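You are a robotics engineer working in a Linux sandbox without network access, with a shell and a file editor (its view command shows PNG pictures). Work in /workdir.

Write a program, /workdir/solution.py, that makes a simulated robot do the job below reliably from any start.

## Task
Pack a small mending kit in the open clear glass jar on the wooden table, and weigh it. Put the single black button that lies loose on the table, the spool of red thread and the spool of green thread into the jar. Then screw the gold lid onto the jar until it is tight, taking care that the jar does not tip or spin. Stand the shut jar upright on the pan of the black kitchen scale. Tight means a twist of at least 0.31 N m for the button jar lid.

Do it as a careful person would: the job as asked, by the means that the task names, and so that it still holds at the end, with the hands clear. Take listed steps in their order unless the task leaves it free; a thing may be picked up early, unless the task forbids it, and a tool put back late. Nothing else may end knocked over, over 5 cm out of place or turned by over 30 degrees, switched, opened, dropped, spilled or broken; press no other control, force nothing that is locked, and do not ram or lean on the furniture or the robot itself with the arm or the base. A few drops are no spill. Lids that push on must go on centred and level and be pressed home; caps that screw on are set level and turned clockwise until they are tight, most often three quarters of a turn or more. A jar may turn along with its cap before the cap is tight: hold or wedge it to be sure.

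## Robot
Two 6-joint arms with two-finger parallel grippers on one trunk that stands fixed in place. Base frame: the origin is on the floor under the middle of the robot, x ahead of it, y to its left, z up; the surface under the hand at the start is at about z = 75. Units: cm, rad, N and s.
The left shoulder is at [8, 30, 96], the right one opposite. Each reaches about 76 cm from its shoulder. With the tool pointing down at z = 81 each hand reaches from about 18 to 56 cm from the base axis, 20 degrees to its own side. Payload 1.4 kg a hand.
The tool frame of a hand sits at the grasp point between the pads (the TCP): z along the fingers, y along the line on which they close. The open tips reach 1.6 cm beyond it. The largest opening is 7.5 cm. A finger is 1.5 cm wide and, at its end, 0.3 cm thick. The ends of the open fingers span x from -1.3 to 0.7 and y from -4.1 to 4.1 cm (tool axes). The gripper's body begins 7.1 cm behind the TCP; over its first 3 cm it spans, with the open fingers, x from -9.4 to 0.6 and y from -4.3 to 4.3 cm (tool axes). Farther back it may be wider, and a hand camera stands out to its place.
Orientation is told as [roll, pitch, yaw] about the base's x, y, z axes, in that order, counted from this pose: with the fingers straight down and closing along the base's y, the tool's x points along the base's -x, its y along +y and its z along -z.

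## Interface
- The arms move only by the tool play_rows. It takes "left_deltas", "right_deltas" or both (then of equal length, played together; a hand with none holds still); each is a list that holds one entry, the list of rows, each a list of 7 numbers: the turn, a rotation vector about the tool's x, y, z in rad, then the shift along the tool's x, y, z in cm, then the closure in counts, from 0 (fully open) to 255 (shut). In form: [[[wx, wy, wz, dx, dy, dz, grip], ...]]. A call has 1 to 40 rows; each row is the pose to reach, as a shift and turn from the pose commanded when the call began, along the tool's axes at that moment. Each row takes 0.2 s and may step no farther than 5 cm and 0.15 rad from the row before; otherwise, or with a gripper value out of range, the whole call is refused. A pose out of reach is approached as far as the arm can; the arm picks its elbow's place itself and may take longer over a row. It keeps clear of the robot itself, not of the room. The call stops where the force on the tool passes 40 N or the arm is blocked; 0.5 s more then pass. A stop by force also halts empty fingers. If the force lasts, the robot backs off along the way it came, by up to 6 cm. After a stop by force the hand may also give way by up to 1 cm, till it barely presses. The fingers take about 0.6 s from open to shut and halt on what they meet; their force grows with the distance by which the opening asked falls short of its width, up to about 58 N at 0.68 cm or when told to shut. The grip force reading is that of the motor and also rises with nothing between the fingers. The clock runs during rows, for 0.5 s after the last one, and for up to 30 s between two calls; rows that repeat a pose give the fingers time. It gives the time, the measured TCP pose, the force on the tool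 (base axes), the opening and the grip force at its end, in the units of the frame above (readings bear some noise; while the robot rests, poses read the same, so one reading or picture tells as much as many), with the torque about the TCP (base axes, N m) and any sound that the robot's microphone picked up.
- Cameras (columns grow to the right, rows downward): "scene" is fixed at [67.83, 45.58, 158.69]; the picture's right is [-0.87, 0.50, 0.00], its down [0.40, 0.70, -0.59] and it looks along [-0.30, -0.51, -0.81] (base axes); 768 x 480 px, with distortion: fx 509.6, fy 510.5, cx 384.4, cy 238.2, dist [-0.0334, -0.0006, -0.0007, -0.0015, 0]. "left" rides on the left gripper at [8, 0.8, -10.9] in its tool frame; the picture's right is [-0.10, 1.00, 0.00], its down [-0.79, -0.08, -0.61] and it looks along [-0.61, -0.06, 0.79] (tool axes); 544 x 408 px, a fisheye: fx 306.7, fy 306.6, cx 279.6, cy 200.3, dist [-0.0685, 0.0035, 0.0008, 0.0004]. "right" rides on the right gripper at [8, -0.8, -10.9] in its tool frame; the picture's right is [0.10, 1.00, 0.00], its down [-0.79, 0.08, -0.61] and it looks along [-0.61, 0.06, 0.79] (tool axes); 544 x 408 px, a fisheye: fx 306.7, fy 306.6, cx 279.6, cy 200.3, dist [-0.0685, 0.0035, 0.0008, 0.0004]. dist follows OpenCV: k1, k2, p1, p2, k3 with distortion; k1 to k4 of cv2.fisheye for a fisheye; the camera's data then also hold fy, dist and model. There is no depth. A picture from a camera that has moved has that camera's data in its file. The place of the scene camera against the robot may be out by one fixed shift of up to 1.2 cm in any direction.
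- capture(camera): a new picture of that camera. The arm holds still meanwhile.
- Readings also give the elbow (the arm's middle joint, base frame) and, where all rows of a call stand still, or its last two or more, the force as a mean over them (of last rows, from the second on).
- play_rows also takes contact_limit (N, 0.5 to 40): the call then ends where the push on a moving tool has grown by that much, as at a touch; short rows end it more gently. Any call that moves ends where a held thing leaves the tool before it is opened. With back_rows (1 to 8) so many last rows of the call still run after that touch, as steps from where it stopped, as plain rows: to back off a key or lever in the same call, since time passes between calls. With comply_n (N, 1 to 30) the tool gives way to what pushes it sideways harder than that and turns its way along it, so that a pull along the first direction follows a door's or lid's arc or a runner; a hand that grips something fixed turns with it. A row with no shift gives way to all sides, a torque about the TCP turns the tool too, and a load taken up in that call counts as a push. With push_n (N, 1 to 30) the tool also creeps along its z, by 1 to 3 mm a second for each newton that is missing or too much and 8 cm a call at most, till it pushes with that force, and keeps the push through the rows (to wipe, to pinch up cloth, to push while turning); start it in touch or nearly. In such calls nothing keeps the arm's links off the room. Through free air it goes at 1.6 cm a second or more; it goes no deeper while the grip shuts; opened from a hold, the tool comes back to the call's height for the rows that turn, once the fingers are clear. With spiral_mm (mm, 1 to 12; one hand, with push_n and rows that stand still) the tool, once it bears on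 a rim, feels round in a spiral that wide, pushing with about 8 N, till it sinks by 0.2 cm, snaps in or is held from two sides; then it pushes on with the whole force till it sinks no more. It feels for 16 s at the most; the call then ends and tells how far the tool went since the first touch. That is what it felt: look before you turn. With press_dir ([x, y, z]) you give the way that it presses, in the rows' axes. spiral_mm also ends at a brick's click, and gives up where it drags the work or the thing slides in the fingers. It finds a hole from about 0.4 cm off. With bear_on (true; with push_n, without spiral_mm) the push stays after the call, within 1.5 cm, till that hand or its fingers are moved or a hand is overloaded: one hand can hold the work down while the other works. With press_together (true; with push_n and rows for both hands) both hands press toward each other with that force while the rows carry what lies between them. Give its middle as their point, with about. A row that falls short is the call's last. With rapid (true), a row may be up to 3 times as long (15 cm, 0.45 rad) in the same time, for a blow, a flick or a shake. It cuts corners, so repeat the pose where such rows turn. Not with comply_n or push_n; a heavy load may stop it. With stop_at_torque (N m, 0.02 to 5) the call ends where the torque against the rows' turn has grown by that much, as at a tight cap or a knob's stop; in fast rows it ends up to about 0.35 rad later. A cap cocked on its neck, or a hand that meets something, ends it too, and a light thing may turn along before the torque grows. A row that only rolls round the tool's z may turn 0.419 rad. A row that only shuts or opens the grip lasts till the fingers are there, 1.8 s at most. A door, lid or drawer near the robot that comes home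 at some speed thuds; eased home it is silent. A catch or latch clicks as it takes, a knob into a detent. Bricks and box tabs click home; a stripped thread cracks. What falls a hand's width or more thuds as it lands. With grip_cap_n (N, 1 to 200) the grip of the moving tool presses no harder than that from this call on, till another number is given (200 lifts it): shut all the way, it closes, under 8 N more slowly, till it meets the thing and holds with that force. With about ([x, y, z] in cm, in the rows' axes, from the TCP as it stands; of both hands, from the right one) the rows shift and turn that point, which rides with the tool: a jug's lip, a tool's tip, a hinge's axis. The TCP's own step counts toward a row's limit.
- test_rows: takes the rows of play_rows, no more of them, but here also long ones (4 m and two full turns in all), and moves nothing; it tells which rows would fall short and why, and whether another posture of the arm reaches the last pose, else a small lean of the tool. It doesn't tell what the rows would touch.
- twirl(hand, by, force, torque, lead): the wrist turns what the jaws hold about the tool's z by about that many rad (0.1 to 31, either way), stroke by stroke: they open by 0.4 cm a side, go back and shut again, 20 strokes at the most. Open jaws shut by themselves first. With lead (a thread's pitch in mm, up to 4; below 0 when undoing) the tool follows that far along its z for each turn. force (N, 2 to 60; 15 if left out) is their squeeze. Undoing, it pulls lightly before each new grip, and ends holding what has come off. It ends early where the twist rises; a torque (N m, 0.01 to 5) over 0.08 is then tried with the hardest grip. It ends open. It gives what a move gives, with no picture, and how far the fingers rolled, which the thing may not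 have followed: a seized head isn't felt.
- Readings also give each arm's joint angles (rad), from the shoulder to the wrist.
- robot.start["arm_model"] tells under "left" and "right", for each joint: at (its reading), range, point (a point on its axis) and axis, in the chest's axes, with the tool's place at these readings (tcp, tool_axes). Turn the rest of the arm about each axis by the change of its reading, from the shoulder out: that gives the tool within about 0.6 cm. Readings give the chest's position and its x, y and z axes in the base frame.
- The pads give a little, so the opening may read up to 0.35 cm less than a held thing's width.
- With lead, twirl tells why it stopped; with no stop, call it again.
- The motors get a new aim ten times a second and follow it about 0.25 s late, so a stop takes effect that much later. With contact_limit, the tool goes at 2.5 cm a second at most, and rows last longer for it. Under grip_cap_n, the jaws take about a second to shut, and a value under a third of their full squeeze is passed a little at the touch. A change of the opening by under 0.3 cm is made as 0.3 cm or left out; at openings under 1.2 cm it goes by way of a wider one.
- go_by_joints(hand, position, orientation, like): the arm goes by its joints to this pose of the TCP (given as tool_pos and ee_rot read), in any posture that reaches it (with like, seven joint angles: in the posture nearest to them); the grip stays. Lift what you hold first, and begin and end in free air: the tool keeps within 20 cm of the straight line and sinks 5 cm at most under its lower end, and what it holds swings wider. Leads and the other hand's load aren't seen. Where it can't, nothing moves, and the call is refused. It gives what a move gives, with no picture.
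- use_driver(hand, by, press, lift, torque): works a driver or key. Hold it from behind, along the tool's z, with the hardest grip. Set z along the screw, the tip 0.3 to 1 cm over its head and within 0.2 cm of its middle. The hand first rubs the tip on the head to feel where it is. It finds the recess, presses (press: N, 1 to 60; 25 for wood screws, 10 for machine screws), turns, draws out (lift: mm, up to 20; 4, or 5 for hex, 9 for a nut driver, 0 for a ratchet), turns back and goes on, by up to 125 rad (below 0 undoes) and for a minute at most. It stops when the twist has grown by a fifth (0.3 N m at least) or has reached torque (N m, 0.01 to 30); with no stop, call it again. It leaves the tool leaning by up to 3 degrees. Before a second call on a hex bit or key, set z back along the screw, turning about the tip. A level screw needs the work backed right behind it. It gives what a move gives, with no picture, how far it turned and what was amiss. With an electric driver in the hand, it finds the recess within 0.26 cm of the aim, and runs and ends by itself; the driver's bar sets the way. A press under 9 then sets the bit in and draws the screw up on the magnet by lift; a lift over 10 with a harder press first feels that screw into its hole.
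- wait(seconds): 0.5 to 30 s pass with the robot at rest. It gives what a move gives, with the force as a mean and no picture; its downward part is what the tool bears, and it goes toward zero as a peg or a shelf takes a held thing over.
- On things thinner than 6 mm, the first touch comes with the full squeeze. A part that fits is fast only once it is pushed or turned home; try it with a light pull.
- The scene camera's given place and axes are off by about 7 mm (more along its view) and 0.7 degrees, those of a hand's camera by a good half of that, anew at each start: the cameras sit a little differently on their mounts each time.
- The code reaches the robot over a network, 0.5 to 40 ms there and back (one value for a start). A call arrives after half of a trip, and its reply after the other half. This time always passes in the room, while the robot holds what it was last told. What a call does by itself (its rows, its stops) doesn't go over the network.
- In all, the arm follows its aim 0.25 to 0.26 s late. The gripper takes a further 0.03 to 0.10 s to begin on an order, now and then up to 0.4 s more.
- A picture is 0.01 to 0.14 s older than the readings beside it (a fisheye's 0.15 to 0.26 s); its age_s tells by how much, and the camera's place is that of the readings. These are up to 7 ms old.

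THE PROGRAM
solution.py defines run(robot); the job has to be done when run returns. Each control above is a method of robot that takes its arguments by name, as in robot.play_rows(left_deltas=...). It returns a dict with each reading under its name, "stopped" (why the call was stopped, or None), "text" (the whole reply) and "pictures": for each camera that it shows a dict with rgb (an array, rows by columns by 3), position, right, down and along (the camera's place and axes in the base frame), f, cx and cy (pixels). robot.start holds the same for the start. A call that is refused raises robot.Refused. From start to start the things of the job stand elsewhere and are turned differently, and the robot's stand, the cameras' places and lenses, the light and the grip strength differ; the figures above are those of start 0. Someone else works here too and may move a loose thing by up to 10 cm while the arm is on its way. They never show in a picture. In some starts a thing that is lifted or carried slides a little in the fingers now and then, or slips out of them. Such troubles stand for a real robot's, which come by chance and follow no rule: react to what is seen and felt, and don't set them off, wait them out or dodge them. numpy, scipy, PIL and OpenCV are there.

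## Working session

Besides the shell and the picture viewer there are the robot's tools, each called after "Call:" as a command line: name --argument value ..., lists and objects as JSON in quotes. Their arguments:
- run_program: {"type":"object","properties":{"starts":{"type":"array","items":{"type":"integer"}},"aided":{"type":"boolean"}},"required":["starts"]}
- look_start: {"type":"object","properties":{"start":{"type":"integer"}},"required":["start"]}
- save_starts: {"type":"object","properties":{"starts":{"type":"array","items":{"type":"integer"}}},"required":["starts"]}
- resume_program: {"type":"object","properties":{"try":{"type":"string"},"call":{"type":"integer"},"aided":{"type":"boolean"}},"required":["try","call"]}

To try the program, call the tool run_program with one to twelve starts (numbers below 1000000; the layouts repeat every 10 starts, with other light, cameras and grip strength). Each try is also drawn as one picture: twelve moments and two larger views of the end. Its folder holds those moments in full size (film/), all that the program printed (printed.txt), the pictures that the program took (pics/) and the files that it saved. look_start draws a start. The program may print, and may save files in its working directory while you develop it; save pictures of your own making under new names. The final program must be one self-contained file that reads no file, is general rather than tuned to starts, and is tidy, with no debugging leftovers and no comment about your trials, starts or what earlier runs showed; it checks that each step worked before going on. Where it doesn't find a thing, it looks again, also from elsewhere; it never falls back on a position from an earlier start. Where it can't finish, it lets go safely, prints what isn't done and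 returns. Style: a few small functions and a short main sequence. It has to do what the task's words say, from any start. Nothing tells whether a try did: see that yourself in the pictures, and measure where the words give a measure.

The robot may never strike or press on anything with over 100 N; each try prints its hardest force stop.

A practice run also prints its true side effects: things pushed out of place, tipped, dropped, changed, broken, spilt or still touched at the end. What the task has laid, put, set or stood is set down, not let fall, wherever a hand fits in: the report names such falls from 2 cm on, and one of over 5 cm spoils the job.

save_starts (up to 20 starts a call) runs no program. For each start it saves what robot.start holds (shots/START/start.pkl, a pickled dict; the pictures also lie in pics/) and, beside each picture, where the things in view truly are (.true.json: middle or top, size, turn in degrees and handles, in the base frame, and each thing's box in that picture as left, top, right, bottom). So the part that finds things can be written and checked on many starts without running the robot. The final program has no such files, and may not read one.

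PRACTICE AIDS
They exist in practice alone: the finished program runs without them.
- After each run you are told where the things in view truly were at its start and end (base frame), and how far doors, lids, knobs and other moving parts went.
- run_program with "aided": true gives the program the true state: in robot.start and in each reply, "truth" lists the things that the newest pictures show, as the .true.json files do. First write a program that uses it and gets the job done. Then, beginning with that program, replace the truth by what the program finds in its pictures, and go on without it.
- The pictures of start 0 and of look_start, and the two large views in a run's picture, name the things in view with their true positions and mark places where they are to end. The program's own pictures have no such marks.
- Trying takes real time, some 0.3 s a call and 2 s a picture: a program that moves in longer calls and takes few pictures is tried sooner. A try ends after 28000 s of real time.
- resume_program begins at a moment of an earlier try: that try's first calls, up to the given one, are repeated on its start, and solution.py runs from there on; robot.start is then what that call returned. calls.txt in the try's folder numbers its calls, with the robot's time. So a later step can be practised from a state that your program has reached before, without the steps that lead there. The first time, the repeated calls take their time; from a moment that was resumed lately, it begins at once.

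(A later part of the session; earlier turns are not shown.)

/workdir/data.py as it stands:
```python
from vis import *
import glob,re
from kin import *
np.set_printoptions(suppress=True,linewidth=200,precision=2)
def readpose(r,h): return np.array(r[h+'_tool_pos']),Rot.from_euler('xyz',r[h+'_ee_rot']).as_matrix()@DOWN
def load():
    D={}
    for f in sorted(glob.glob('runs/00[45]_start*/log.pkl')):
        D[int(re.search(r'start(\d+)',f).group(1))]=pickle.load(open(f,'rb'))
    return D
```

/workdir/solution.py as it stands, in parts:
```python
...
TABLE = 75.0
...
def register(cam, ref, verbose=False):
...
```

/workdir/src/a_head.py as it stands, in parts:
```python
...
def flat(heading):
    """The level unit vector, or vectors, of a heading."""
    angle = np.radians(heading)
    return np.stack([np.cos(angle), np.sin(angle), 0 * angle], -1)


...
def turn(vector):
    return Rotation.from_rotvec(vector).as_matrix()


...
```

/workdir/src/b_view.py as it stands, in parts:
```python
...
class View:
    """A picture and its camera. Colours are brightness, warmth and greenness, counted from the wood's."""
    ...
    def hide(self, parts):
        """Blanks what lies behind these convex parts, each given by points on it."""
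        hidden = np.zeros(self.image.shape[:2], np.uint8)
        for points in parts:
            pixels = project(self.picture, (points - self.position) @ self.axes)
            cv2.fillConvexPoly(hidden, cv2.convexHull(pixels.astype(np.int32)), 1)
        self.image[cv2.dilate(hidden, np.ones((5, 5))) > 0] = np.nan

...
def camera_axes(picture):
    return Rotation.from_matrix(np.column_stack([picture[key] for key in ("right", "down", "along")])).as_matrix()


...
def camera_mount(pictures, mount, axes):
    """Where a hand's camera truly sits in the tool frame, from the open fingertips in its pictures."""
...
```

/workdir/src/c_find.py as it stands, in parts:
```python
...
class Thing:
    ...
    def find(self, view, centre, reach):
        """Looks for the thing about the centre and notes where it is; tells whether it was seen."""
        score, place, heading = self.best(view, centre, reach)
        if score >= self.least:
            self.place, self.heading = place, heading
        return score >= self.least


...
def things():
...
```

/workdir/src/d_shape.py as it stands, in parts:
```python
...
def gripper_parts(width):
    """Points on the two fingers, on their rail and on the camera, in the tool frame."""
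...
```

View /workdir/start0/pics/000_scene.png

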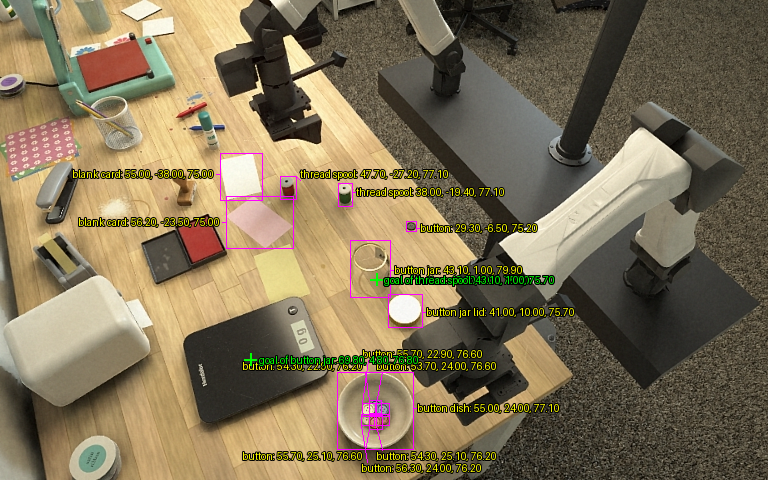

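```bash
cd /workdir && cat ev.py t8.py t7.py t9.py; python3 -c "
import pickle,numpy as np
s=pickle.load(open('shots/0/start.pkl','rb'))
print(s.keys()); print(s['arm_model']['left']); print(s['arm_model']['right']); print(s['text'][:1500])"; cat shots/0/pics/*scene*.true.json | head -c 3000
```

```text
import sys,time
exec(''.join(open(f'src/{f}.py').read() for f in('a_head','b_view','c_find','d_shape')))
import pickle,glob,re,json
np.set_printoptions(suppress=True,linewidth=200,precision=2)
NAME=dict(button='button',red='thread spool',green='thread spool',jar='button jar',lid='button jar lid',scale='kitchen scale pan')
def tl(T): return T['things'] if isinstance(T,dict) else T
def err(k,place,heading,T):
    if k=='scale': place=place+1.8*flat(heading)
    o=[np.array(t.get('centre',t.get('top')))[:2] for t in T if t['name']==NAME[k] and not(k=='button' and t['centre'][2]>75.5)]
    return min([np.linalg.norm(place[:2]-x) for x in o]+[99])
def handview(l,reg):
    v=View(l['pic'],*reg[:2]); r=l['r'];h=l['cam']; p=np.array(r[h+'_tool_pos']); R=Rotation.from_euler('xyz',r[h+'_ee_rot']).as_matrix()@aim(0,0)
    dR=v.axes@camera_axes(l['pic']).T; p=v.position+dR@(p-l['pic']['position']); v.hide([x@(dR@R).T+p for x in gripper_parts(7.5)[:3]]); return v
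if __name__=='__main__':
  keys=sys.argv[1].split(',')
  for f in sorted(glob.glob('runs/00[45]_start*/log.pkl')):
    L=pickle.load(open(f,'rb')); s=re.search(r'start(\d+)',f).group(1); T=sum([tl(l['truth']) for l in L],[])
    sc=View(L[0]['pic']); o=[];t0=time.time()
    for k in keys:
        th=things()[k]; c,r=(np.array([68,8,0.]),20) if k=='scale' else (np.array([38,-6,0.]),34)
        a,p,h=th.best(sc,c,r); e=err(k,p,h,T)
        # best false peak: blank the thing out
        v=View(L[0]['pic']); uv=project(v.picture,(p-v.position)@v.axes); cv2.circle(v.image,tuple(uv.astype(int)),dict(scale=90,jar=28,lid=26).get(k,12),(0,0,0),-1)
        b,p2,_=th.best(v,c,r)
        o.append(f"{k} {a:.2f}/{b:.2f} e{e:.1f}{'' if h is None else ' h%.0f'%h}")
    print(s,' | '.join(o),round(time.time()-t0,1))
from data import *
D=load()
def tips(pics, nominal):
    g=np.max([p['rgb'].astype(np.float32).mean(-1) for p in pics],0); out=[]
    for u,v in np.round(nominal).astype(int):
        w=cv2.resize(g[v-25:v+45,u-30:u+30],None,fx=5,fy=5,interpolation=cv2.INTER_CUBIC)
        lo,hi=np.percentile(w,5),np.percentile(w,60)
        n,lab,st,_=cv2.connectedComponentsWithStats((w<(lo+hi)/2).astype(np.uint8))
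        r,c=np.nonzero(lab==1+st[1:,4].argmax())
        k=r<r.min()+25
        out.append([u-30+(c[k].mean()+.5)/5-.5,v-25+(r[k].mean()+.5)/5-.5])
    return np.array(out)
A={'left':[],'right':[]}
for s,L in D.items():
    for h in A:
        ls=[l for l in L if l['cam']==h]; l=ls[0]
        c=Cam(l['pic']); p,R=readpose(l['r'],h)
        N=np.array([[0.3,-3.88,1.45],[0.3,3.88,1.45]]); nom=c.project(N@R.T+p)
        res=[]
        for pics in ([x['pic'] for x in ls[:3]],[x['pic'] for x in ls[1:4:2]]):
            t=tips(pics,nom); d=c.rays(t)@R; m=R.T@(c.p-p)
            M=[np.eye(3)-np.outer(x,x) for x in d]
            cam_at=np.linalg.solve(sum(M),sum(a@n for a,n in zip(M,N)))
            res.append(cam_at-m)
        A[h].append(res[0]); print(s,h[0],res[0],res[1]-res[0],end='   ')
    print()
for h in A: print(h,np.mean(A[h],0),np.std(A[h],0))
from t6 import *
from scipy.optimize import minimize
a=np.linspace(0,2*np.pi,90,endpoint=False); U=np.column_stack([np.cos(a),np.sin(a),0*a])
T=[]
for s,L in D.items():
    I=[i for i,l in enumerate(L) if l['tag']=='jar'][:2] if s!=1 else [6,10]
    C=[cam(s,i) for i in I]; F=[blur(logs(c.rgb),0.7) for c in C]
    j=truth(s,I[0],'button jar')[0]; x0=np.mean([ringfit(c,j,83.35,[2.83])[0] for c in C],0)
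    def sc(g):
        t=0
        for c,f in zip(C,F):
            v=c.sample(np.array(g[:3])+U[None]*(g[3]+np.array([-.3,0,.3]))[:,None,None],f); d=(v[1]-(v[0]+v[2])/2)*[1,1,4]; e=(v[0]-v[2])*[1,1,4]/2
            t+=np.tanh((np.linalg.norm(d,axis=1)-np.linalg.norm(e,axis=1))/.6).mean()
        return -t
    b=np.array([x0[0],x0[1],83.35,2.83]); o=minimize(sc,b,method='Nelder-Mead',options=dict(initial_simplex=b+np.vstack([np.zeros(4),np.eye(4)*.08])))
    print(s,o.x[:2]-j[:2],o.x[2]-75,o.x[3].round(3),((o.x[2]-75)/o.x[3]).round(3))
    if s in(0,3,7,18):
        for i,l in enumerate(L):
            if l['tag'] in('lid','button','thread spool'):
                c=cam(s,i); p,_=readpose(l['r'],l['cam']); uv=c.project([p[0]+o.x[0]-j[0],p[1]+o.x[1]-j[1],76.5]).astype(int)
                u,v=np.clip(uv,[55,55],[480,350]); T.append(c.rgb[v-55:v+55,u-55:u+55,::-1])
mont(T,8,'v/a.png',1.8)
from t6 import *
seen=set();T=[]
for s,L in D.items():
    for i,l in enumerate(L):
        for t in (l['truth']['things'] if isinstance(l['truth'],dict) else l['truth']):
            if t['name'] not in seen: seen.add(t['name']); print({k:v for k,v in t.items() if k!='box'})
for s in (0,3,7,19):
    p=truth(s,0,'kitchen scale pan')[0]
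    for i in (0,len(D[s])-2): T.append(cam(s,i).sample(grid(p[0]-16,p[0]+12,p[1]-13,p[1]+13,0.1,76.8))[...,::-1])
mont(T,4,'v/a.png')
A={'left':[],'right':[]}
exec(open('t8.py').read().split("A={'left'")[0].split('D=load()')[1])
for s in range(20):
    st=pickle.load(open(f'shots/{s}/start.pkl','rb'))
    h='right'; c=Cam(st['pictures'][h]); p,R=readpose(st,h)
    N=np.array([[0.58,-3.88,1.1],[0.58,3.88,1.1]]); t=tips([st['pictures'][h]],c.project(N@R.T+p)); d=c.rays(t)@R; M=[np.eye(3)-np.outer(x,x) for x in d]
    if s not in D: print(s,np.linalg.solve(sum(M),sum(a@n for a,n in zip(M,N)))-R.T@(c.p-p),R.T@(c.p-p))
dict_keys(['stopped', 'text', 't', 'left_tool_pos', 'left_ee_rot', 'left_force', 'left_torque', 'left_gripper_width', 'left_finger_force', 'left_joint angles', 'left_elbow', 'right_tool_pos', 'right_ee_rot', 'right_force', 'right_torque', 'right_gripper_width', 'right_finger_force', 'right_joint angles', 'right_elbow', 'chest position', 'chest axes', 'pictures', 'arm_model'])
{'at': [0.00506, 0.46583, 0.0, 1.62752, 1.04877, 1.57603, -0.00541], 'range': [[-2.58309, 3.01942], [-1.53589, 2.05949], [0.0, 0.0], [0.03491, 3.05433], [-1.53589, 1.53589], [0.03491, 3.10669], [-2.05949, 2.05949]], 'point': [[6.0, 30.0, -4.09], [8.0, 29.99, 0.0], [8.0, 29.99, 0.0], [19.86, 29.93, 23.59], [44.08, 29.81, 16.56], [48.03, 29.79, 9.16], [44.08, 29.83, 5.63]], 'axis': [[0.0, 0.0, -1.0], [0.005, 1.0, 0.0], [0.0, 0.0, 0.0], [0.005, 1.0, 0.0], [0.005, 1.0, 0.0], [1.0, -0.005, -0.0005], [0.0005, -0.0052, 1.0]], 'slides': [False, False, False, False, False, False, False], 'tcp': [39.67, 29.94, -7.47], 'tool_axes': [[-0.9999, 0.0104, 0.0005], [0.0104, 0.9999, 0.0052], [-0.0005, 0.0052, -1.0]]}
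{'at': [-0.00576, 0.46618, 0.0, 1.62909, 1.04004, 1.57656, -0.00454], 'range': [[-2.58309, 3.01942], [-1.53589, 2.05949], [0.0, 0.0], [0.03491, 3.05433], [-1.53589, 1.53589], [0.03491, 3.10669], [-2.05949, 2.05949]], 'point': [[6.0, -30.0, -4.09], [8.0, -30.01, 0.0], [8.0, -30.01, 0.0], [19.86, -30.08, 23.58], [44.08, -30.22, 16.51], [48.07, -30.25, 9.13], [44.14, -30.24, 5.58]], 'axis': [[0.0, 0.0, 1.0], [0.0058, 1.0, 0.0], [0.0, 0.0, 0.0], [0.0058, 1.0, 0.0], [0.0058, 1.0, 0.0], [-1.0, 0.0058, -0.0062], [0.0062, -0.0058, -1.0]], 'slides': [False, False, False, False, False, False, False], 'tcp': [39.83, -30.31, -7.55], 'tool_axes': [[-1.0, 0.0014, -0.0062], [0.0014, 1.0, -0.0058], [0.0062, -0.0058, -1.0]]}
t: 0.0
left_tool_pos: [39.67, 29.95, 88.51]
left_ee_rot: [0.005, 0.0, -0.01]
left_force: [-1.0, -1.3, 0.7]
left_torque: [0.01, -0.01, 0.0]
left_gripper_width: 7.5
left_finger_force: 0.0
left_joint angles: [0.005, 0.466, 0.0, 1.627, 1.049, 1.576, -0.005]
left_elbow: [19.89, 29.89, 119.63]
right_tool_pos: [39.85, -30.33, 88.44]
right_ee_rot: [-0.005, -0.007, -0.002]
right_force: [0.0, -0.9, -0.1]
right_torque: [-0.05, 0.02, -0.02]
right_gripper_width: 7.5
right_finger_force: 0.0
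right_joint angles: [-0.005, 0.466, 0.0, 1.628, 1.04, 1.576, -0.005]
right_elbow: [19.9, -30.12, 119.6]
chest position: [-0.01, -0.02, 96.01]
chest axes: [[1.0, 0.0, 0.0], [0.0, 1.0, 0.0], [0.0, 0.0, 1.0]]
{"time_s": 0.0, "things": [{"name": "button", "centre": [29.3, -6.5, 75.2], "size": [2.2, 2.1, 0.4], "yaw": 44.0, "tilt": 0, "foot_top_z": [75.0, 75.4], "box": [406, 221, 416, 231]}, {"name": "button jar", "centre": [43.1, 1.0, 79.9], "size": [7.2, 7.2, 9.8], "yaw": -104.0, "tilt": 0, "foot_top_z": [75.0, 84.8], "box": [350, 240, 390, 297]}, {"name": "thread spool", "centre": [47.7, -27.2, 77.1], "size": [2.8, 2.8, 4.3], "yaw": 169.0, "tilt": 0, "foot_top_z": [75.0, 79.3], "box": [280, 176, 296, 199]}, {"name": "thread spool", "centre": [38.0, -19.4, 77.1], "size": [2.8, 2.8, 4.3], "yaw": -147.0, "tilt": 0, "foot_top_z": [75.0, 79.3], "box": [338, 183, 352, 206]}, {"name": "kitchen scale pan", "top": [69.8, 4.8, 76.8], "size": [14.6, 14.0], "yaw": -96.0}, {"name": "button", "centre": [53.7, 24.0, 76.6], "size": [2.2, 2.1, 0.4], "yaw": 116.0, "tilt": 0, "foot_top_z": [76.4, 76.8], "box": [376, 403, 389, 416]}, {"name": "button", "centre": [54.3, 25.1, 76.2], "size": [2.2, 2.1, 0.4], "yaw": 5.0, "tilt": 0, "foot_top_z": [76.1, 76.4], "box": [376, 414, 389, 425]}, {"name": "button", "centre": [53.7, 24.0, 75.9], "size": [2.2, 2.1, 0.4], "yaw": 180.0, "tilt": 0, "foot_top_z": [75.7, 76.1]}, {"name": "button dish", "centre": [55.0, 24.0, 77.1], "size": [12.0, 11.7, 4.1], "yaw": -180.0, "tilt": 0, "foot_top_z": [75.0, 79.1], "box": [337, 372, 413, 449]}, {"name": "button", "centre": [54.3, 22.9, 76.2], "size": [2.2, 2.1, 0.4], "yaw": -69.0, "tilt": 0, "foot_top_z": [76.1, 76.4], "box": [369, 400, 381, 413]}, {"name": "button", "centre": [55.7, 25.1, 76.6], "size": [2.2, 2.1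, 0.4], "yaw": 79.0, "tilt": 0, "foot_top_z": [76.4, 76.8], "box": [369, 415, 382, 429]}, {"name": "button", "centre": [55.7, 22.9, 76.6], "size": [2.2, 2.1, 0.4], "yaw": 42.0, "tilt": 0, "foot_top_z": [76.4, 76.8], "box": [362, 403, 375, 416]}, {"name": "button", "centre": [56.3, 24.0, 76.2], "size": [2.2, 2.1, 0.4], "yaw": -32.0, "tilt": 0, "foot_top_z": [76.1, 76.4], "box": [361, 414, 374, 425]}, {"name": "blank card", "centre": [55.0, -38.0, 75.0], "size": [12.7, 7.6, 0.0], "yaw": -102.0, "tilt": 0, "foot_top_z": [75.0, 75.0], "box": [220, 153, 262, 200]}, {"name": "blank card", "centre": [56.2, -23.5, 75.0], "size": [12.7, 7.6, 0.0], "yaw": -71.0, "tilt": 0, "foot_top_z": [75.0, 75.0], "box": [226, 196, 293, 248]}, {"name": "button jar lid", "centre": [41.0, 10.0, 75.7], "size": [6.1, 6.1, 1.5], "yaw": -180.0, "tilt": 0, "foot_top_z": [75.0, 76.5], "box": [388, 294, 422, 327]}]}
```

```bash
cd /workdir && cat > src/e_hand.py <<'EOF'
def gap(pose, goal):
    """The shift and the turn (rad) that lead from one pose, a place and its axes, to another."""
    return np.append(goal[0] - pose[0], Rotation.from_matrix(goal[1] @ pose[1].T).as_rotvec())


def shifted(pose, change):
    return pose[0] + change[:3], turn(change[3:]) @ pose[1]


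def at_height(pose, height):
    return np.append(pose[0][:2], TABLE + height), pose[1]


class Hand:
    """An arm that learns from its pictures how far its readings are off."""

    def __init__(self, robot, side):
        self.robot, self.side, self.reading, self.grip = robot, side, robot.start, 0
        self.model = {key: np.array(value) for key, value in robot.start["arm_model"][side].items()}
        self.chest = np.array(robot.start["chest position"])
        picture, (position, axes) = robot.start["pictures"][side], self.read()
        self.mount, self.camera = (picture["position"] - position) @ axes, axes.T @ camera_axes(picture)
        self.offsets, self.doubt = np.zeros(13), np.diag([0.05] * 7 + [1.0] * 3 + [0.015] * 3) ** 2
        self.seen_at = self.value("joint angles")

    def value(self, name):
        return np.array(self.reading[f"{self.side}_{name}"])

    def read(self):
        return self.value("tool_pos"), Rotation.from_euler("xyz", self.value("ee_rot")).as_matrix() @ aim(0, 0)

    def chain(self, angles):
        """The tool's pose at these joint angles, and how it changes with each joint and with the map."""
        rotation, origin, lines = np.eye(3), self.chest, []
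        for point, axis, angle in zip(self.model["point"], self.model["axis"], angles - self.model["at"]):
            point, axis = origin + rotation @ point, rotation @ axis
            step = turn(axis * angle)
            rotation, origin = step @ rotation, point + step @ (origin - point)
            lines.append((point, axis))
        tcp, (points, axes) = origin + rotation @ self.model["tcp"], np.array(lines).transpose(1, 0, 2)
        jacobian = np.vstack([np.hstack([np.cross(axes, tcp - points), axes]), np.eye(6)]).T
        return (tcp, rotation @ self.model["tool_axes"].T), jacobian

    def pose(self):
        return shifted(self.read(), self.chain(self.value("joint angles"))[1] @ self.offsets)

    def solve(self, goal):
        """What the readings will be at the goal, and by how much (rad) the joints then clear their ends."""
        angles, (low, high) = self.model["at"], self.model["range"].T
        weights = np.array([1, 1, 1, 20, 20, 20])
        for _ in range(25):
            pose, jacobian = self.chain(angles)
            error, slope = jacobian @ self.offsets, jacobian[:, :7] * weights[:, None]
            miss = gap(shifted(pose, error), goal) * weights
            if np.linalg.norm(miss) < 0.05:
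                return shifted(goal, -error), np.minimum(angles - low, high - angles)[high > low].min()
            step = np.linalg.solve(slope.T @ slope + 4 * np.eye(7), slope.T @ miss)
            angles = np.clip(angles + step / max(1, 2 * abs(step).max()), low, high)
        return shifted(goal, -error), -1

    def row(self, goal):
        """The turn and the shift to the goal, in the tool's axes."""
        pose = self.read()
        change = gap(pose, self.solve(goal)[0])
        return np.append(change[3:] @ pose[1], change[:3] @ pose[1])

    def reaches(self, goals):
        """Tells whether the arm can go through these poses."""
        if any(self.solve(goal)[1] < 0.08 for goal in goals):
            return False
        reply = self.robot.test_rows(**{f"{self.side}_deltas": [[[*self.row(goal), self.grip] for goal in goals]]})
        print("TEST", {k: v for k, v in reply.items() if k != "pictures"})  # dev
        return "short" not in reply["text"] or "none" in reply["text"]

    def play(self, rows, **options):
        rows = [[*map(float, row), self.grip] for row in rows]
        self.reading = self.robot.play_rows(**{f"{self.side}_deltas": [rows]}, **options)
        return self.reading["stopped"]

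    def move(self, goal, speed=20.0, **options):
        """Goes straight to the goal, easing in and out; tells why it was stopped, if it was."""
        row = self.row(goal)
        count = int(np.ceil(1.6 * max(np.linalg.norm(row[3:]) / (0.2 * speed), np.linalg.norm(row[:3]) / 0.145, 0.01)))
        parts = (1 - np.cos(np.linspace(0, np.pi, min(count, 39) + 1)[1:])) / 2
        return self.play(np.outer([*parts, 1], row), **options)

    def miss(self, goal):
        """How far the hand is from the goal: in cm, with 5 degrees counted as one."""
        return np.linalg.norm(gap(self.pose(), goal) * [1, 1, 1, 11, 11, 11])

    def settle(self, goal, within=0.25, speed=20.0):
        """Goes to the goal and makes up for the joints' lag; tells whether it got there."""
        for _ in range(6):
            if self.miss(goal) < within or self.move(goal, speed):
                break
        return self.miss(goal) < 2 * within

    def open(self, width):
        self.grip = int(np.clip(255 * (1 - width / 7.5), 0, 255))
        self.play(np.zeros((2, 6)))

    def shut(self, force):
        """Shuts the fingers and gives the width of what they hold."""
        self.grip = 255
        self.play(np.zeros((6, 6)), grip_cap_n=force)
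        return self.value("gripper_width")

    def snap(self):
        return self.robot.capture(camera=self.side)["pictures"][self.side]

    def look(self, scene, picture=None):
        """Takes a picture and learns from it where the hand is."""
        position, axes = self.pose()
        view = View(picture or self.snap(), position + axes @ self.mount, axes @ self.camera)
        view.hide([position + part @ axes.T for part in gripper_parts(self.value("gripper_width"))[:3]])
        if view.register(scene):
            axes = view.axes @ self.camera.T
            self.learn((view.position - axes @ self.mount, axes))
        return view

    def learn(self, pose):
        """One step of a Kalman filter for the offsets of the joints and of the map."""
        angles = self.value("joint angles")
        jacobian, way = self.chain(angles)[1], np.linalg.norm(angles - self.seen_at)
        print("FIX", self.side, (gap(self.pose(), pose) * [1, 1, 1, 57, 57, 57]).round(2), round(way, 2))  # dev
        self.doubt += np.diag([0] * 7 + [0.2] * 3 + [0.005] * 3) ** 2 * (0.1 + way)
        noise = np.diag([0.03] * 3 + [0.002] * 3) ** 2
        gain = self.doubt @ jacobian.T @ np.linalg.inv(jacobian @ self.doubt @ jacobian.T + noise)
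        self.offsets = self.offsets + gain @ gap(self.pose(), pose)
        self.doubt, self.seen_at = self.doubt - gain @ jacobian @ self.doubt, angles


EOF
cat > devhead.py <<'EOF'

# ======== dev
import pickle
np.set_printoptions(suppress=True, linewidth=220, precision=2)
LOG = []
class Spy:
    def __init__(s, robot):
        s.robot, s.start, s.Refused, s.truth, s.n = robot, robot.start, robot.Refused, {}, 0
        s.note(robot.start)
    def note(s, r):
        T = r.get('truth')
        if T:
            s.last = T['things'] if isinstance(T, dict) else T
    def true(s, name):
        return [(t.get('centre', t.get('top')), t.get('yaw'), t.get('tilt')) for t in s.last if t['name'] == name and not (name == 'button' and t['centre'][1] > 20)]
    def __getattr__(s, name):
        def call(**k):
            r = getattr(s.robot, name)(**k); s.n += 1; s.note(r)
            LOG.append(dict(name=name, args=k, r={a: ({c: dict(p) for c, p in b.items()} if a == 'pictures' else b) for a, b in r.items()}))
            if name not in ('capture', 'test_rows'):
                x = [t for t in r['text'].split('\n') if t and not t.startswith(('left_', 'right_', 'chest', 't:', 'truth'))]
                if x or r['stopped']: print('  !', s.n, name, r['stopped'], x)
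            return r
        return call
def show(h, tag, goal=None):
    p, R = h.pose()
    print(f"{tag} #{h.robot.n} t={h.reading['t']:.0f} p={p}", '' if goal is None else f"miss={gap((p, R), goal) * [1, 1, 1, 57, 57, 57]}", f"F={h.value('force')} T={h.value('torque')} w={h.value('gripper_width')} ff={h.value('finger_force')}")
def save():
    pickle.dump(LOG, open('log.pkl', 'wb'))
EOF
cat > x1.py <<'EOF'
def plane(hand, place):
    x, y, _ = place - hand.chest - hand.model["point"][0]
    return np.degrees(np.arctan2(y, x))
def run(robot):
    robot = Spy(robot)
    try: job(robot)
    finally: save()
def job(robot):
    L, R = Hand(robot, 'left'), Hand(robot, 'right')
    P = lambda *a: np.array(a, float)
    L.move((P(22, 37, 99), aim(10, 20))); R.move((P(22, -37, 99), aim(-10, 20)))
    scene = View(robot.capture(camera='scene')['pictures']['scene'])
    th = things()
    pics = [robot.start['pictures']['right']]
    for g in ((P(36, -20, 98), aim(15, 10)), (P(46, -14, 95), aim(20, 10))):
        R.move(g); pics.append(R.snap()); v = R.look(scene, pics[-1]); print(v.match)
    m = camera_mount(pics, R.mount, R.camera); print('mount', m - R.mount); R.mount = m
    v = R.look(scene)
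    print('jar', th['jar'].find(v, P(42, 0, 0), 16), th['jar'].place, robot.true('button jar'))
    for k in ('button', 'red', 'green'):
        print(k, th[k].find(scene, P(38, -10, 0), 28), th[k].place, th[k].heading)
    for k in ('button', 'red', 'green'):
        t = th[k]
        for i in range(2):
            A = aim(plane(R, t.place), 20)
            g = at_height((t.place, A), 13)
            if i == 0: print(R.reaches([g, at_height(g, 1)])); R.move(at_height(g, 17))
            R.move(g); show(R, 'hover', g); v = R.look(scene); print(k, t.find(v, t.place, 4), t.place, v.match)
        R.open(4.8 if k != 'button' else 4.2)
        z = 0.2 if k == 'button' else 3.3
        g = (at_height((t.place, A), z)[0] - A @ P(0, 0, 1.3), A)
        g1 = (g[0] + P(0, 0, 2.5), A)
        for i in range(3): R.move(g1, 10); show(R, 'low', g1)
        v = R.look(scene); print(k, t.find(v, t.place, 2), t.place, v.match)
        g = (at_height((t.place, A), z)[0] - A @ P(0, 0, 1.3), A)
        if k == 'button':
            R.settle((g[0] + P(0, 0, 0.8), A)); show(R, 'above', g)
            R.play(np.zeros((10, 6)), push_n=2, press_dir=list(-UP @ A)); show(R, 'touch', g)
        else:
            R.settle(g); show(R, 'at', g)
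        R.look(scene)
        R.shut(20); show(R, 'shut', g)
        R.move(at_height(g, 17), 12); show(R, 'up')
        j = th['jar']; A = aim(plane(R, j.place), 20)
        R.move(at_height((j.place - 3 * flat(plane(R, j.place)), A), 17)); v = R.look(scene); print('jar', j.find(v, j.place, 10), j.place, robot.true('button jar'))
        g = (at_height((j.place, A), 9.8 + 0.3)[0] - A @ P(0, 0, 1.3), A)
        R.settle((g[0] + P(0, 0, 4.5), A)); v = R.look(scene); print('jar', j.find(v, j.place, 2), j.place)
        g = (at_height((j.place, A), 9.8 + 0.3)[0] - A @ P(0, 0, 1.3), A)
        R.settle((g[0] + P(0, 0, 4.5), A)); R.settle(g, speed=6); show(R, 'in', g); R.look(scene)
        R.open(float(R.value('gripper_width')) + 0.8); show(R, 'open')
        R.move(at_height(g, 17), 12); R.open(7.5); R.look(scene)
EOF
cat > mk.sh <<'EOF'
#!/bin/bash
# mk.sh [dev script]: builds solution.py
if [ -n "$1" ]; then cat src/*.py devhead.py $1 > solution.py; else cat src/*.py | grep -v '# dev$' > solution.py; fi
python3 -m py_compile solution.py && wc -l solution.py
EOF
chmod +x mk.sh; ./mk.sh x1.py
```

```text
542 solution.py
```

Call:
run_program --starts '[1]' --aided true

```text
start 1: the program ran to its end; ended at 117 s after 98 calls; force stops 0; side effects: none; picture: runs/006_start1/film.png
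truly, at the start (base frame, cm): button middle [28.6, -16.9, 75.2], turned 157.0 degrees; button jar middle [40.7, 0.9, 79.9], turned 133.0 degrees; thread spool middle [47.1, -18.0, 77.1], turned 128.0 degrees; thread spool middle [29.6, -23.9, 77.1], turned 110.0 degrees; kitchen scale pan top [69.8, 14.8, 76.8], turned -96.0 degrees; button jar lid middle [41.0, 20.0, 75.7], turned -180.0 degrees; button middle [53.7, 34.0, 76.6], turned 116.0 degrees; button middle [53.7, 34.0, 75.9], turned 180.0 degrees; button middle [54.3, 32.9, 76.2], turned -69.0 degrees; button dish middle [55.0, 34.0, 77.1], turned -180.0 degrees; button middle [54.3, 35.1, 76.2], turned 5.0 degrees; button middle [55.7, 32.9, 76.6], turned 42.0 degrees; blank card middle [55.0, -28.0, 75.0], turned -102.0 degrees; button middle [55.7, 35.1, 76.6], turned 79.0 degrees; button middle [56.3, 34.0, 76.2], turned -32.0 degrees; glue stick middle [57.0, -40.0, 79.8], turned -180.0 degrees
truly, at the end (base frame, cm): button middle [28.6, -16.9, 75.2], turned 157.0 degrees; button jar middle [40.7, 0.9, 79.9], turned 133.0 degrees; thread spool middle [40.8, 1.1, 77.5], turned 153.0 degrees; thread spool middle [41.1, 0.7, 81.8], turned 137.0 degrees; kitchen scale pan top [69.8, 14.8, 76.8], turned -96.0 degrees; blank card middle [57.4, 1.0, 75.0], turned -96.0 degrees; button jar lid middle [41.0, 20.0, 75.7], turned -180.0 degrees; kitchen scale tare button middle [58.9, 10.4, 76.9], slid to -0.0 (shut 0.0, open 0.2); blank card middle [56.2, -13.5, 75.0], turned -71.0 degrees; kitchen scale middle [68.0, 15.0, 75.9], turned -96.0 degrees; blank card middle [55.0, -28.0, 75.0], turned -102.0 degrees; ink pad middle [72.0, -14.0, 75.8], turned -90.0 degrees; button middle [54.3, 32.9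, 76.2], turned -69.0 degrees; button middle [55.7, 32.9, 76.6], turned 42.0 degrees; button middle [53.7, 34.0, 76.6], turned 116.0 degrees; button middle [53.7, 34.0, 75.9], turned 180.0 degrees
truly, parts that move: kitchen scale tare button slides from 0 (shut) to 2 (open) mm: -0 at the start, -0 to -0 on the way, -0 at the end
 #79 t=94 p=[ 29.37 -23.76  81.83] miss=[ 0.19  0.07  0.19  0.24 -0.18  0.27] F=[1.5 0.7 1.1] T=[-0.01  0.03  0.02] w=4.81 ff=0.2
  ! 80 play_rows None ["right joints allow a turn about the tool's z of: [2.269, -2.094]"]
low #80 t=95 p=[ 29.49 -23.76  81.88] miss=[ 0.06  0.07  0.14 -0.01 -0.07  0.25] F=[ 1.   1.2 -1.2] T=[-0.04 -0.01 -0.04] w=4.81 ff=0.0
FIX right [ 0.06 -0.06  0.03 -0.08 -0.01 -0.05] 0.38
green True [ 29.67 -23.72  77.15] 0.8547422372096696
  ! 82 play_rows None ["right joints allow a turn about the tool's z of: [2.269, -2.094]"]
  ! 83 play_rows None ["right joints allow a turn about the tool's z of: [2.269, -2.094]"]
at #83 t=97 p=[ 29.11 -23.87  79.46] miss=[ 0.13  0.03  0.07  0.08  0.18 -0.08] F=[ 0.  -0.3  1.4] T=[ 0.    0.05 -0.04] w=4.81 ff=0.0
FIX right [ 0.09 -0.05  0.07 -0.01 -0.01 -0.2 ] 0.17
  ! 85 play_rows None ["right joints allow a turn about the tool's z of: [2.269, -2.094]"]
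shut #85 t=101 p=[ 29.14 -23.88  79.38] miss=[ 0.1   0.05  0.14 -0.02 -0.08 -0.11] F=[1.3 0.2 0.6] T=[ 0.02  0.02 -0.02] w=2.72 ff=16.6
  ! 86 play_rows None ["right joints allow a turn about the tool's z of: [2.269, -2.094]"]
up #86 t=103 p=[ 29.16 -23.9   91.56]  F=[ 0.1  0.4 -3. ] T=[ 0.   -0.04  0.  ] w=2.72 ff=16.9
  ! 87 play_rows None ["right joints allow a turn about the tool's z of: [2.094, -2.094]"]
FIX right [-0.11 -0.15 -0.13 -0.03 -0.02 -0.11] 1.51
jar True [40.91  0.99 83.2 ] [([40.7, 0.9, 79.9], 133.0, 0)]
  ! 89 play_rows None ["right joints allow a turn about the tool's z of: [2.094, -2.094]"]
  ! 90 play_rows None ["right joints allow a turn about the tool's z of: [2.094, -2.094]"]
FIX right [ 0.    0.03  0.03 -0.01  0.2   0.11] 0.19
jar True [40.94  0.99 83.2 ]
  ! 92 play_rows None ["right joints allow a turn about the tool's z of: [2.094, -2.094]"]
  ! 93 play_rows None ["right joints allow a turn about the tool's z of: [2.094, -2.094]"]
in #93 t=112 p=[40.61  0.74 86.24] miss=[-0.01 -0.04  0.08  0.05 -0.17 -0.04] F=[-0.5  0.8  1.6] T=[-0.07  0.01  0.05] w=2.72 ff=16.7
FIX right [-0.11  0.13  0.05 -0.02 -0.03  0.31] 0.21
  ! 95 play_rows None ["right joints allow a turn about the tool's z of: [2.094, -2.094]"]
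open #95 t=114 p=[40.51  0.8  86.2 ]  F=[0.  0.8 0.6] T=[-0.05  0.02  0.04] w=3.51 ff=0.0
  ! 96 play_rows None ["right joints allow a turn about the tool's z of: [2.094, -2.094]"]
  ! 97 play_rows None ["right joints allow a turn about the tool's z of: [2.094, -2.094]"]
FIX right [-0.05  0.07 -0.13 -0.04  0.09  0.09] 0.26
```

```bash
cd /workdir && grep -v "joints allow" runs/006_start1/printed.txt | head -52 | cut -c1-420
```

```text
FIX right [ 0.22 -0.06 -0.44 -0.51  2.77 -1.67] 0.46
0.8716291415370817
FIX right [-0.02 -0.01  0.25 -0.24  0.05 -0.03] 0.71
0.815189010488039
mount [-0.09  0.17 -0.  ]
FIX right [-0.03 -0.18 -0.02 -0.04  0.01 -0.  ] 0.0
jar True [40.94  1.01 83.2 ] [([40.7, 0.9, 79.9], 133.0, 0)]
button True [ 28.99 -16.59  75.35] None
red True [ 47.3  -17.81  77.15] None
green True [ 29.94 -23.52  77.15] None
TEST {'stopped': None, 'text': 'every row is in reach', 'every row is in reach': '', 'truth': [{'name': 'button', 'centre': [28.6, -16.9, 75.2], 'size': [2.2, 2.1, 0.4], 'yaw': 157.0, 'tilt': 0, 'foot_top_z': [75.0, 75.4]}, {'name': 'button jar', 'centre': [40.7, 0.9, 79.9], 'size': [7.2, 7.2, 9.8], 'yaw': 133.0, 'tilt': 0, 'foot_top_z': [75.0, 84.8]}, {'name': 'thread spool', 'centre': [47.1, -18.0, 77.1], 'size': [
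True
hover #11 t=16 p=[ 29.24 -16.47  88.48] miss=[-0.25 -0.11 -0.48 -0.4   0.7  -0.18] F=[-0.4  0.5  2.3] T=[-0.05  0.01  0.  ] w=7.51 ff=0.2
FIX right [ 0.27 -0.09 -0.28  0.04 -0.11  0.28] 1.61
button True [ 28.83 -16.72  75.35] 0.8538367859728502
hover #13 t=17 p=[ 28.88 -16.73  87.77] miss=[-0.06  0.01  0.23  0.12 -0.27 -0.15] F=[ 0.2 -0.3 -0.4] T=[-0.01 -0.01  0.05] w=7.51 ff=0.1
FIX right [ 0.04 -0.07 -0.03  0.   -0.04 -0.15] 0.02
button True [ 28.82 -16.72  75.35] 0.8608690726838206
low #16 t=21 p=[ 28.37 -16.97  79.12] miss=[ 0.07  0.03 -0.2  -0.06  0.11  0.06] F=[0.1 0.2 2.7] T=[0.   0.04 0.02] w=4.19 ff=0.0
low #17 t=22 p=[ 28.49 -16.95  78.91] miss=[-0.06  0.01  0.01 -0.06  0.11  0.17] F=[-0.9 -0.1  2.2] T=[0.02 0.04 0.  ] w=4.19 ff=0.0
low #18 t=23 p=[ 28.38 -16.96  78.85] miss=[ 0.05  0.01  0.07 -0.03  0.06  0.06] F=[-0.5 -0.4  1.1] T=[ 0.02  0.02 -0.03] w=4.19 ff=0.1
FIX right [ 0.09 -0.02  0.08  0.01  0.04  0.16] 0.56
button True [ 28.83 -16.73  75.35] 0.8776341208318171
above #25 t=28 p=[ 28.42 -16.99  78.42] miss=[ 0.02  0.03 -1.99 -0.05  0.03 -0.19] F=[0.5 0.  2.5] T=[-0.02  0.05  0.03] w=4.19 ff=0.0
touch #26 t=29 p=[ 28.38 -17.    78.23] miss=[ 0.06  0.04 -1.81  0.01 -0.07 -0.19] F=[-0.2 -0.5  2.5] T=[-0.01  0.03  0.  ] w=4.19 ff=0.1
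FIX right [ 0.05 -0.    0.01  0.02 -0.04 -0.09] 0.05
shut #28 t=33 p=[ 28.42 -17.01  78.24] miss=[ 0.02  0.05 -1.82 -0.   -0.05 -0.13] F=[-1.5 -1.2  1.1] T=[0.03 0.   0.02] w=0.0 ff=0.0
up #29 t=36 p=[ 28.37 -17.14  91.34]  F=[ 1.2  0.2 -2.7] T=[ 0.01 -0.01  0.01] w=0.0 ff=0.0
FIX right [-0.2  -0.08 -0.17 -0.47 -0.   -0.19] 1.39
jar True [40.92  1.01 83.2 ] [([40.7, 0.9, 79.9], 133.0, 0)]
FIX right [-0.01 -0.01  0.01 -0.02  0.02  0.11] 0.18
jar True [40.94  1.   83.2 ]
in #39 t=47 p=[40.64  0.77 86.28] miss=[-0.03 -0.06  0.04 -0.   -0.15  0.02] F=[ 1.1  1.2 -0.9] T=[-0.02  0.02  0.03] w=0.0 ff=0.1
FIX right [-0.1   0.09 -0.04 -0.08  0.08  0.23] 0.2
open #41 t=48 p=[40.54  0.85 86.24]  F=[ 0.3  0.7 -1.3] T=[0.01 0.01 0.02] w=0.79 ff=0.0
FIX right [-0.09  0.13 -0.04 -0.01  0.06  0.12] 0.26
TEST {'stopped': None, 'text': 'every row is in reach', 'every row is in reach': '', 'truth': [{'name': 'button', 'centre': [28.6, -16.9, 75.2], 'size': [2.2, 2.1, 0.4], 'yaw': 157.0, 'tilt': 0, 'foot_top_z': [75.0, 75.4]}, {'name': 'button jar', 'centre': [40.7, 0.9, 79.9], 'size': [7.2, 7.2, 9.8], 'yaw': 133.0, 'tilt': 0, 'foot_top_z': [75.0, 84.8]}, {'name': 'thread spool', 'centre': [47.1, -18.0, 77.1], 'size': [
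True
hover #47 t=56 p=[ 47.49 -17.76  89.05] miss=[-0.2  -0.05 -1.05 -0.63  1.19  0.18] F=[-3.4 -1.4  1. ] T=[-0.02  0.06 -0.05] w=7.51 ff=0.0
FIX right [-0.04  0.14  0.46  0.59 -0.    0.06] 0.6
red True [ 47.41 -17.74  77.15] 0.8331996437200171
hover #49 t=57 p=[ 47.24 -17.79  87.95] miss=[ 0.16  0.05  0.05 -0.05 -0.24  0.12] F=[ 0.2 -0.5  1.3] T=[ 0.03  0.04 -0.03] w=7.51 ff=0.1
FIX right [ 0.04 -0.09 -0.13  0.03  0.25 -0.23] 0.04
red True [ 47.39 -17.74  77.15] 0.8244930827270215
low #52 t=62 p=[ 47.01 -17.86  82.32] miss=[-0.05 -0.   -0.3   0.06  0.06 -0.05] F=[ 0.5 -0.3  2. ] T=[0.   0.01 0.  ] w=4.81 ff=0.1
low #53 t=62 p=[ 46.91 -17.92  81.9 ] miss=[ 0.05  0.06  0.12  0.11 -0.11 -0.04] F=[ 0.3 -0.3  2.5] T=[-0.02  0.02  0.04] w=4.81 ff=0.0
low #54 t=63 p=[ 46.9  -17.93  81.87] miss=[ 0.06  0.07  0.15  0.11 -0.11 -0.04] F=[-1.6 -1.1  1.1] T=[-0.02  0.01  0.  ] w=4.81 ff=0.0
FIX right [ 0.1  -0.11  0.05  0.01  0.09 -0.12] 0.27
red True [ 47.02 -17.8   77.15] 0.8471927926004856
at #56 t=65 p=[ 46.69 -17.89  79.53] miss=[-0.1  -0.04 -0.01 -0.06 -0.11  0.1 ] F=[-0.3 -0.1  1.3] T=[-0.05  0.01  0.  ] w=4.81 ff=0.1
FIX right [ 0.02 -0.04  0.   -0.05  0.04 -0.01] 0.11
shut #58 t=68 p=[ 46.53 -17.94  79.25] miss=[ 0.06  0.02  0.27  0.03 -0.11  0.13] F=[-3.4 -1.5  0.9] T=[-0.01 -0.03  0.02] w=2.72 ff=16.8
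```

View /workdir/runs/006_start1/film.png

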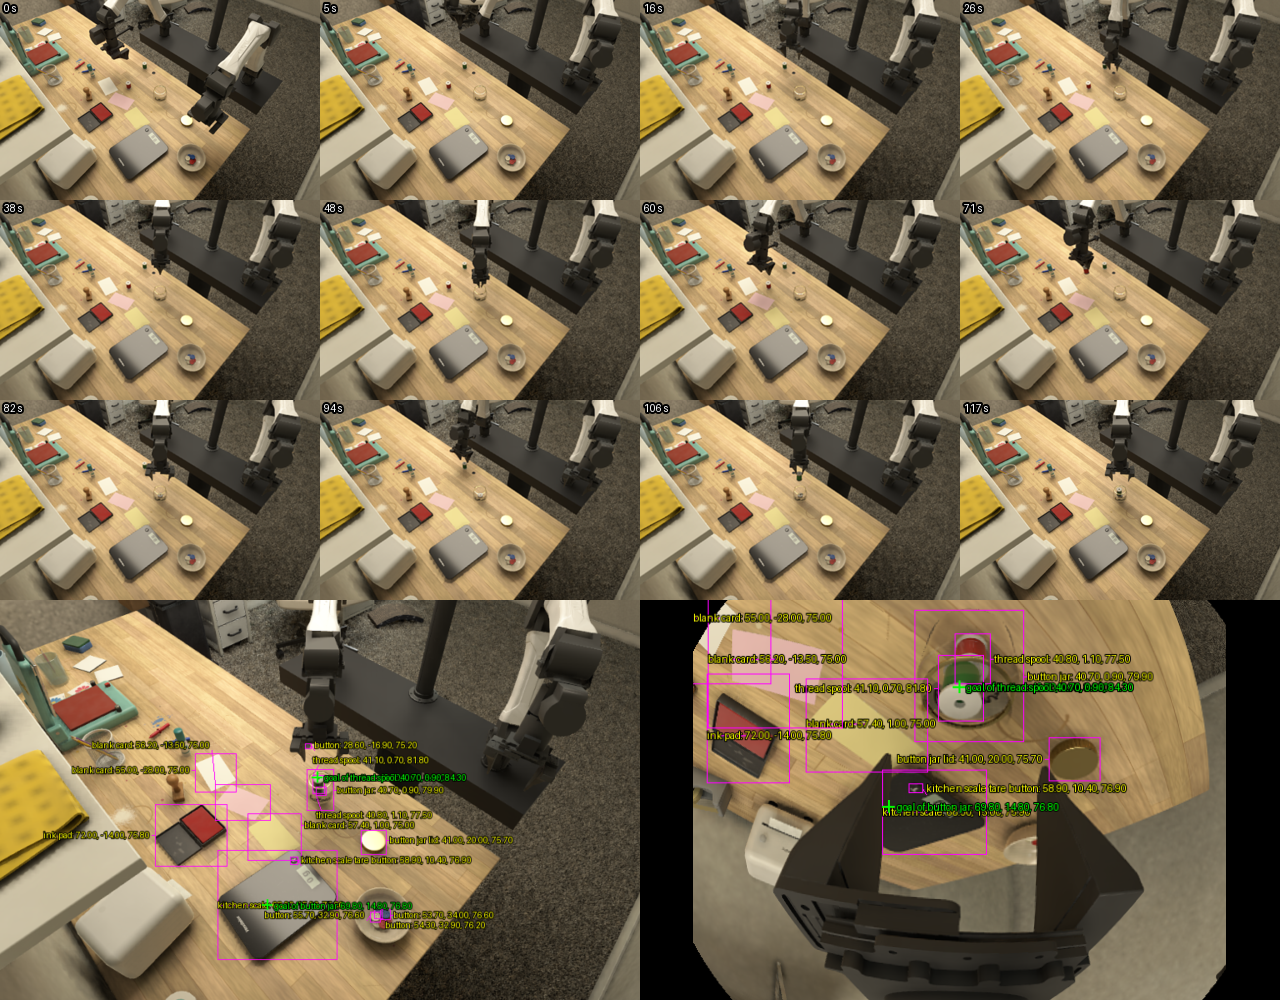

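```bash
cd /workdir && grep -E "^  ! (1[4-9]|2[0-9]) " runs/006_start1/printed.txt | cut -c1-400; python3 - <<'EOF'
import pickle,numpy as np
L=pickle.load(open('runs/006_start1/log.pkl','rb'))
for i in (17,19,20,21,22,23,24,25):
    l=L[i]; print(i+1,l['name'],np.round(l['args'].get('right_deltas',[[[0]]])[0][-1],2),l['r'].get('right_tool_pos'),l['r'].get('right_joint angles'))
print(L[25]['r']['text'][:200]); print([k for k in L[25]['r']])
EOF
```

```text
  ! 15 play_rows None ["right joints allow a turn about the tool's z of: [2.094, -2.094]"]
  ! 16 play_rows None ["right joints allow a turn about the tool's z of: [2.094, -1.745]"]
  ! 17 play_rows None ["right joints allow a turn about the tool's z of: [2.094, -1.745]"]
  ! 18 play_rows None ["right joints allow a turn about the tool's z of: [2.094, -1.745]"]
  ! 20 play_rows None ["right hand out of reach, approached as far as the arm can: row 1 (row 1: the arm would meet the robot's body; short by 1.2 cm and 0.0 rad)", "right joints allow a turn about the tool's z of: [0.0, -1.745]"]
  ! 21 play_rows None ["right hand out of reach, approached as far as the arm can: row 1 (row 1: the arm would meet the robot's body; short by 1.3 cm and 0.0 rad)", "right joints allow a turn about the tool's z of: [0.0, -1.745]"]
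  ! 22 play_rows None ["right hand out of reach, approached as far as the arm can: row 1 (row 1: the arm would meet the robot's body; short by 1.2 cm and 0.0 rad)", "right joints allow a turn about the tool's z of: [0.0, -1.745]"]
  ! 23 play_rows None ["right hand out of reach, approached as far as the arm can: row 1 (row 1: the arm would meet the robot's body; short by 1.1 cm and 0.0 rad)", "right joints allow a turn about the tool's z of: [0.0, -1.745]"]
  ! 24 play_rows None ["right hand out of reach, approached as far as the arm can: row 1 (row 1: the arm would meet the robot's body; short by 1.2 cm and 0.0 rad)", "right joints allow a turn about the tool's z of: [0.0, -1.745]"]
  ! 25 play_rows None ["right hand out of reach, approached as far as the arm can: row 1 (row 1: the arm would meet the robot's body; short by 1.2 cm and 0.0 rad)", "right joints allow a turn about the tool's z of: [0.0, -1.745]"]
  ! 26 play_rows None ["right hand out of reach, approached as far as the arm can: row 2 (row 2: the arm would meet the robot's body; short by 0.0 cm and 0.0 rad)", "right joints allow a turn about the tool's z of: [0.0, -1.745]"]
  ! 28 play_rows None ["right joints allow a turn about the tool's z of: [0.0, -1.745]"]
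  ! 29 play_rows None ["right joints allow a turn about the tool's z of: [2.094, -2.094]"]
18 play_rows [-0.00e+00  0.00e+00 -0.00e+00  3.00e-02  4.00e-02 -3.00e-02  1.12e+02] [28.04, -16.38, 79.6] [0.559, 0.072, 0.0, 2.587, 0.084, 1.58, 0.003]
20 play_rows [0.00e+00 0.00e+00 0.00e+00 6.70e-01 4.00e-02 1.57e+00 1.12e+02] [28.0, -16.39, 79.09] [0.559, 0.091, 0.0, 2.595, 0.056, 1.58, 0.003]
21 play_rows [0.00e+00 0.00e+00 0.00e+00 4.40e-01 3.00e-02 1.11e+00 1.12e+02] [27.99, -16.39, 79.09] [0.559, 0.091, 0.0, 2.595, 0.056, 1.58, 0.003]
22 play_rows [0.00e+00 0.00e+00 0.00e+00 4.30e-01 2.00e-02 1.12e+00 1.12e+02] [27.99, -16.39, 79.09] [0.559, 0.091, 0.0, 2.595, 0.056, 1.58, 0.003]
23 play_rows [0.00e+00 0.00e+00 0.00e+00 4.30e-01 2.00e-02 1.12e+00 1.12e+02] [27.99, -16.39, 79.09] [0.559, 0.091, 0.0, 2.595, 0.056, 1.58, 0.003]
24 play_rows [0.00e+00 0.00e+00 0.00e+00 4.30e-01 2.00e-02 1.12e+00 1.12e+02] [27.99, -16.39, 79.09] [0.559, 0.091, 0.0, 2.595, 0.056, 1.58, 0.003]
25 play_rows [0.00e+00 0.00e+00 0.00e+00 4.30e-01 2.00e-02 1.12e+00 1.12e+02] [27.99, -16.39, 79.09] [0.559, 0.091, 0.0, 2.595, 0.056, 1.58, 0.003]
26 play_rows [  0.   0.   0.   0.   0.   0. 112.] [27.95, -16.4, 78.9] [0.56, 0.099, 0.0, 2.597, 0.047, 1.58, 0.005]
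t: 28.6
left_tool_pos: [22.2, 37.08, 98.91]
left_ee_rot: [0.005, -0.349, 0.172]
left_force: [1.6, -0.7, 0.9]
left_mean force: [2.1, -0.47, 1.27]
left_torque: [0.06, -0.01, 0.07]
left_gripper_width: 7.
['stopped', 'text', 't', 'left_tool_pos', 'left_ee_rot', 'left_force', 'left_mean force', 'left_torque', 'left_gripper_width', 'left_finger_force', 'left_joint angles', 'left_elbow', 'right_tool_pos', 'right_ee_rot', 'right_force', 'right_mean force', 'right_torque', 'right_gripper_width', 'right_finger_force', 'right_joint angles', 'right_elbow', 'right hand out of reach, approached as far as the arm can', "right joints allow a turn about the tool's z of", 'chest position', 'chest axes', 'truth', 'pictures']
```

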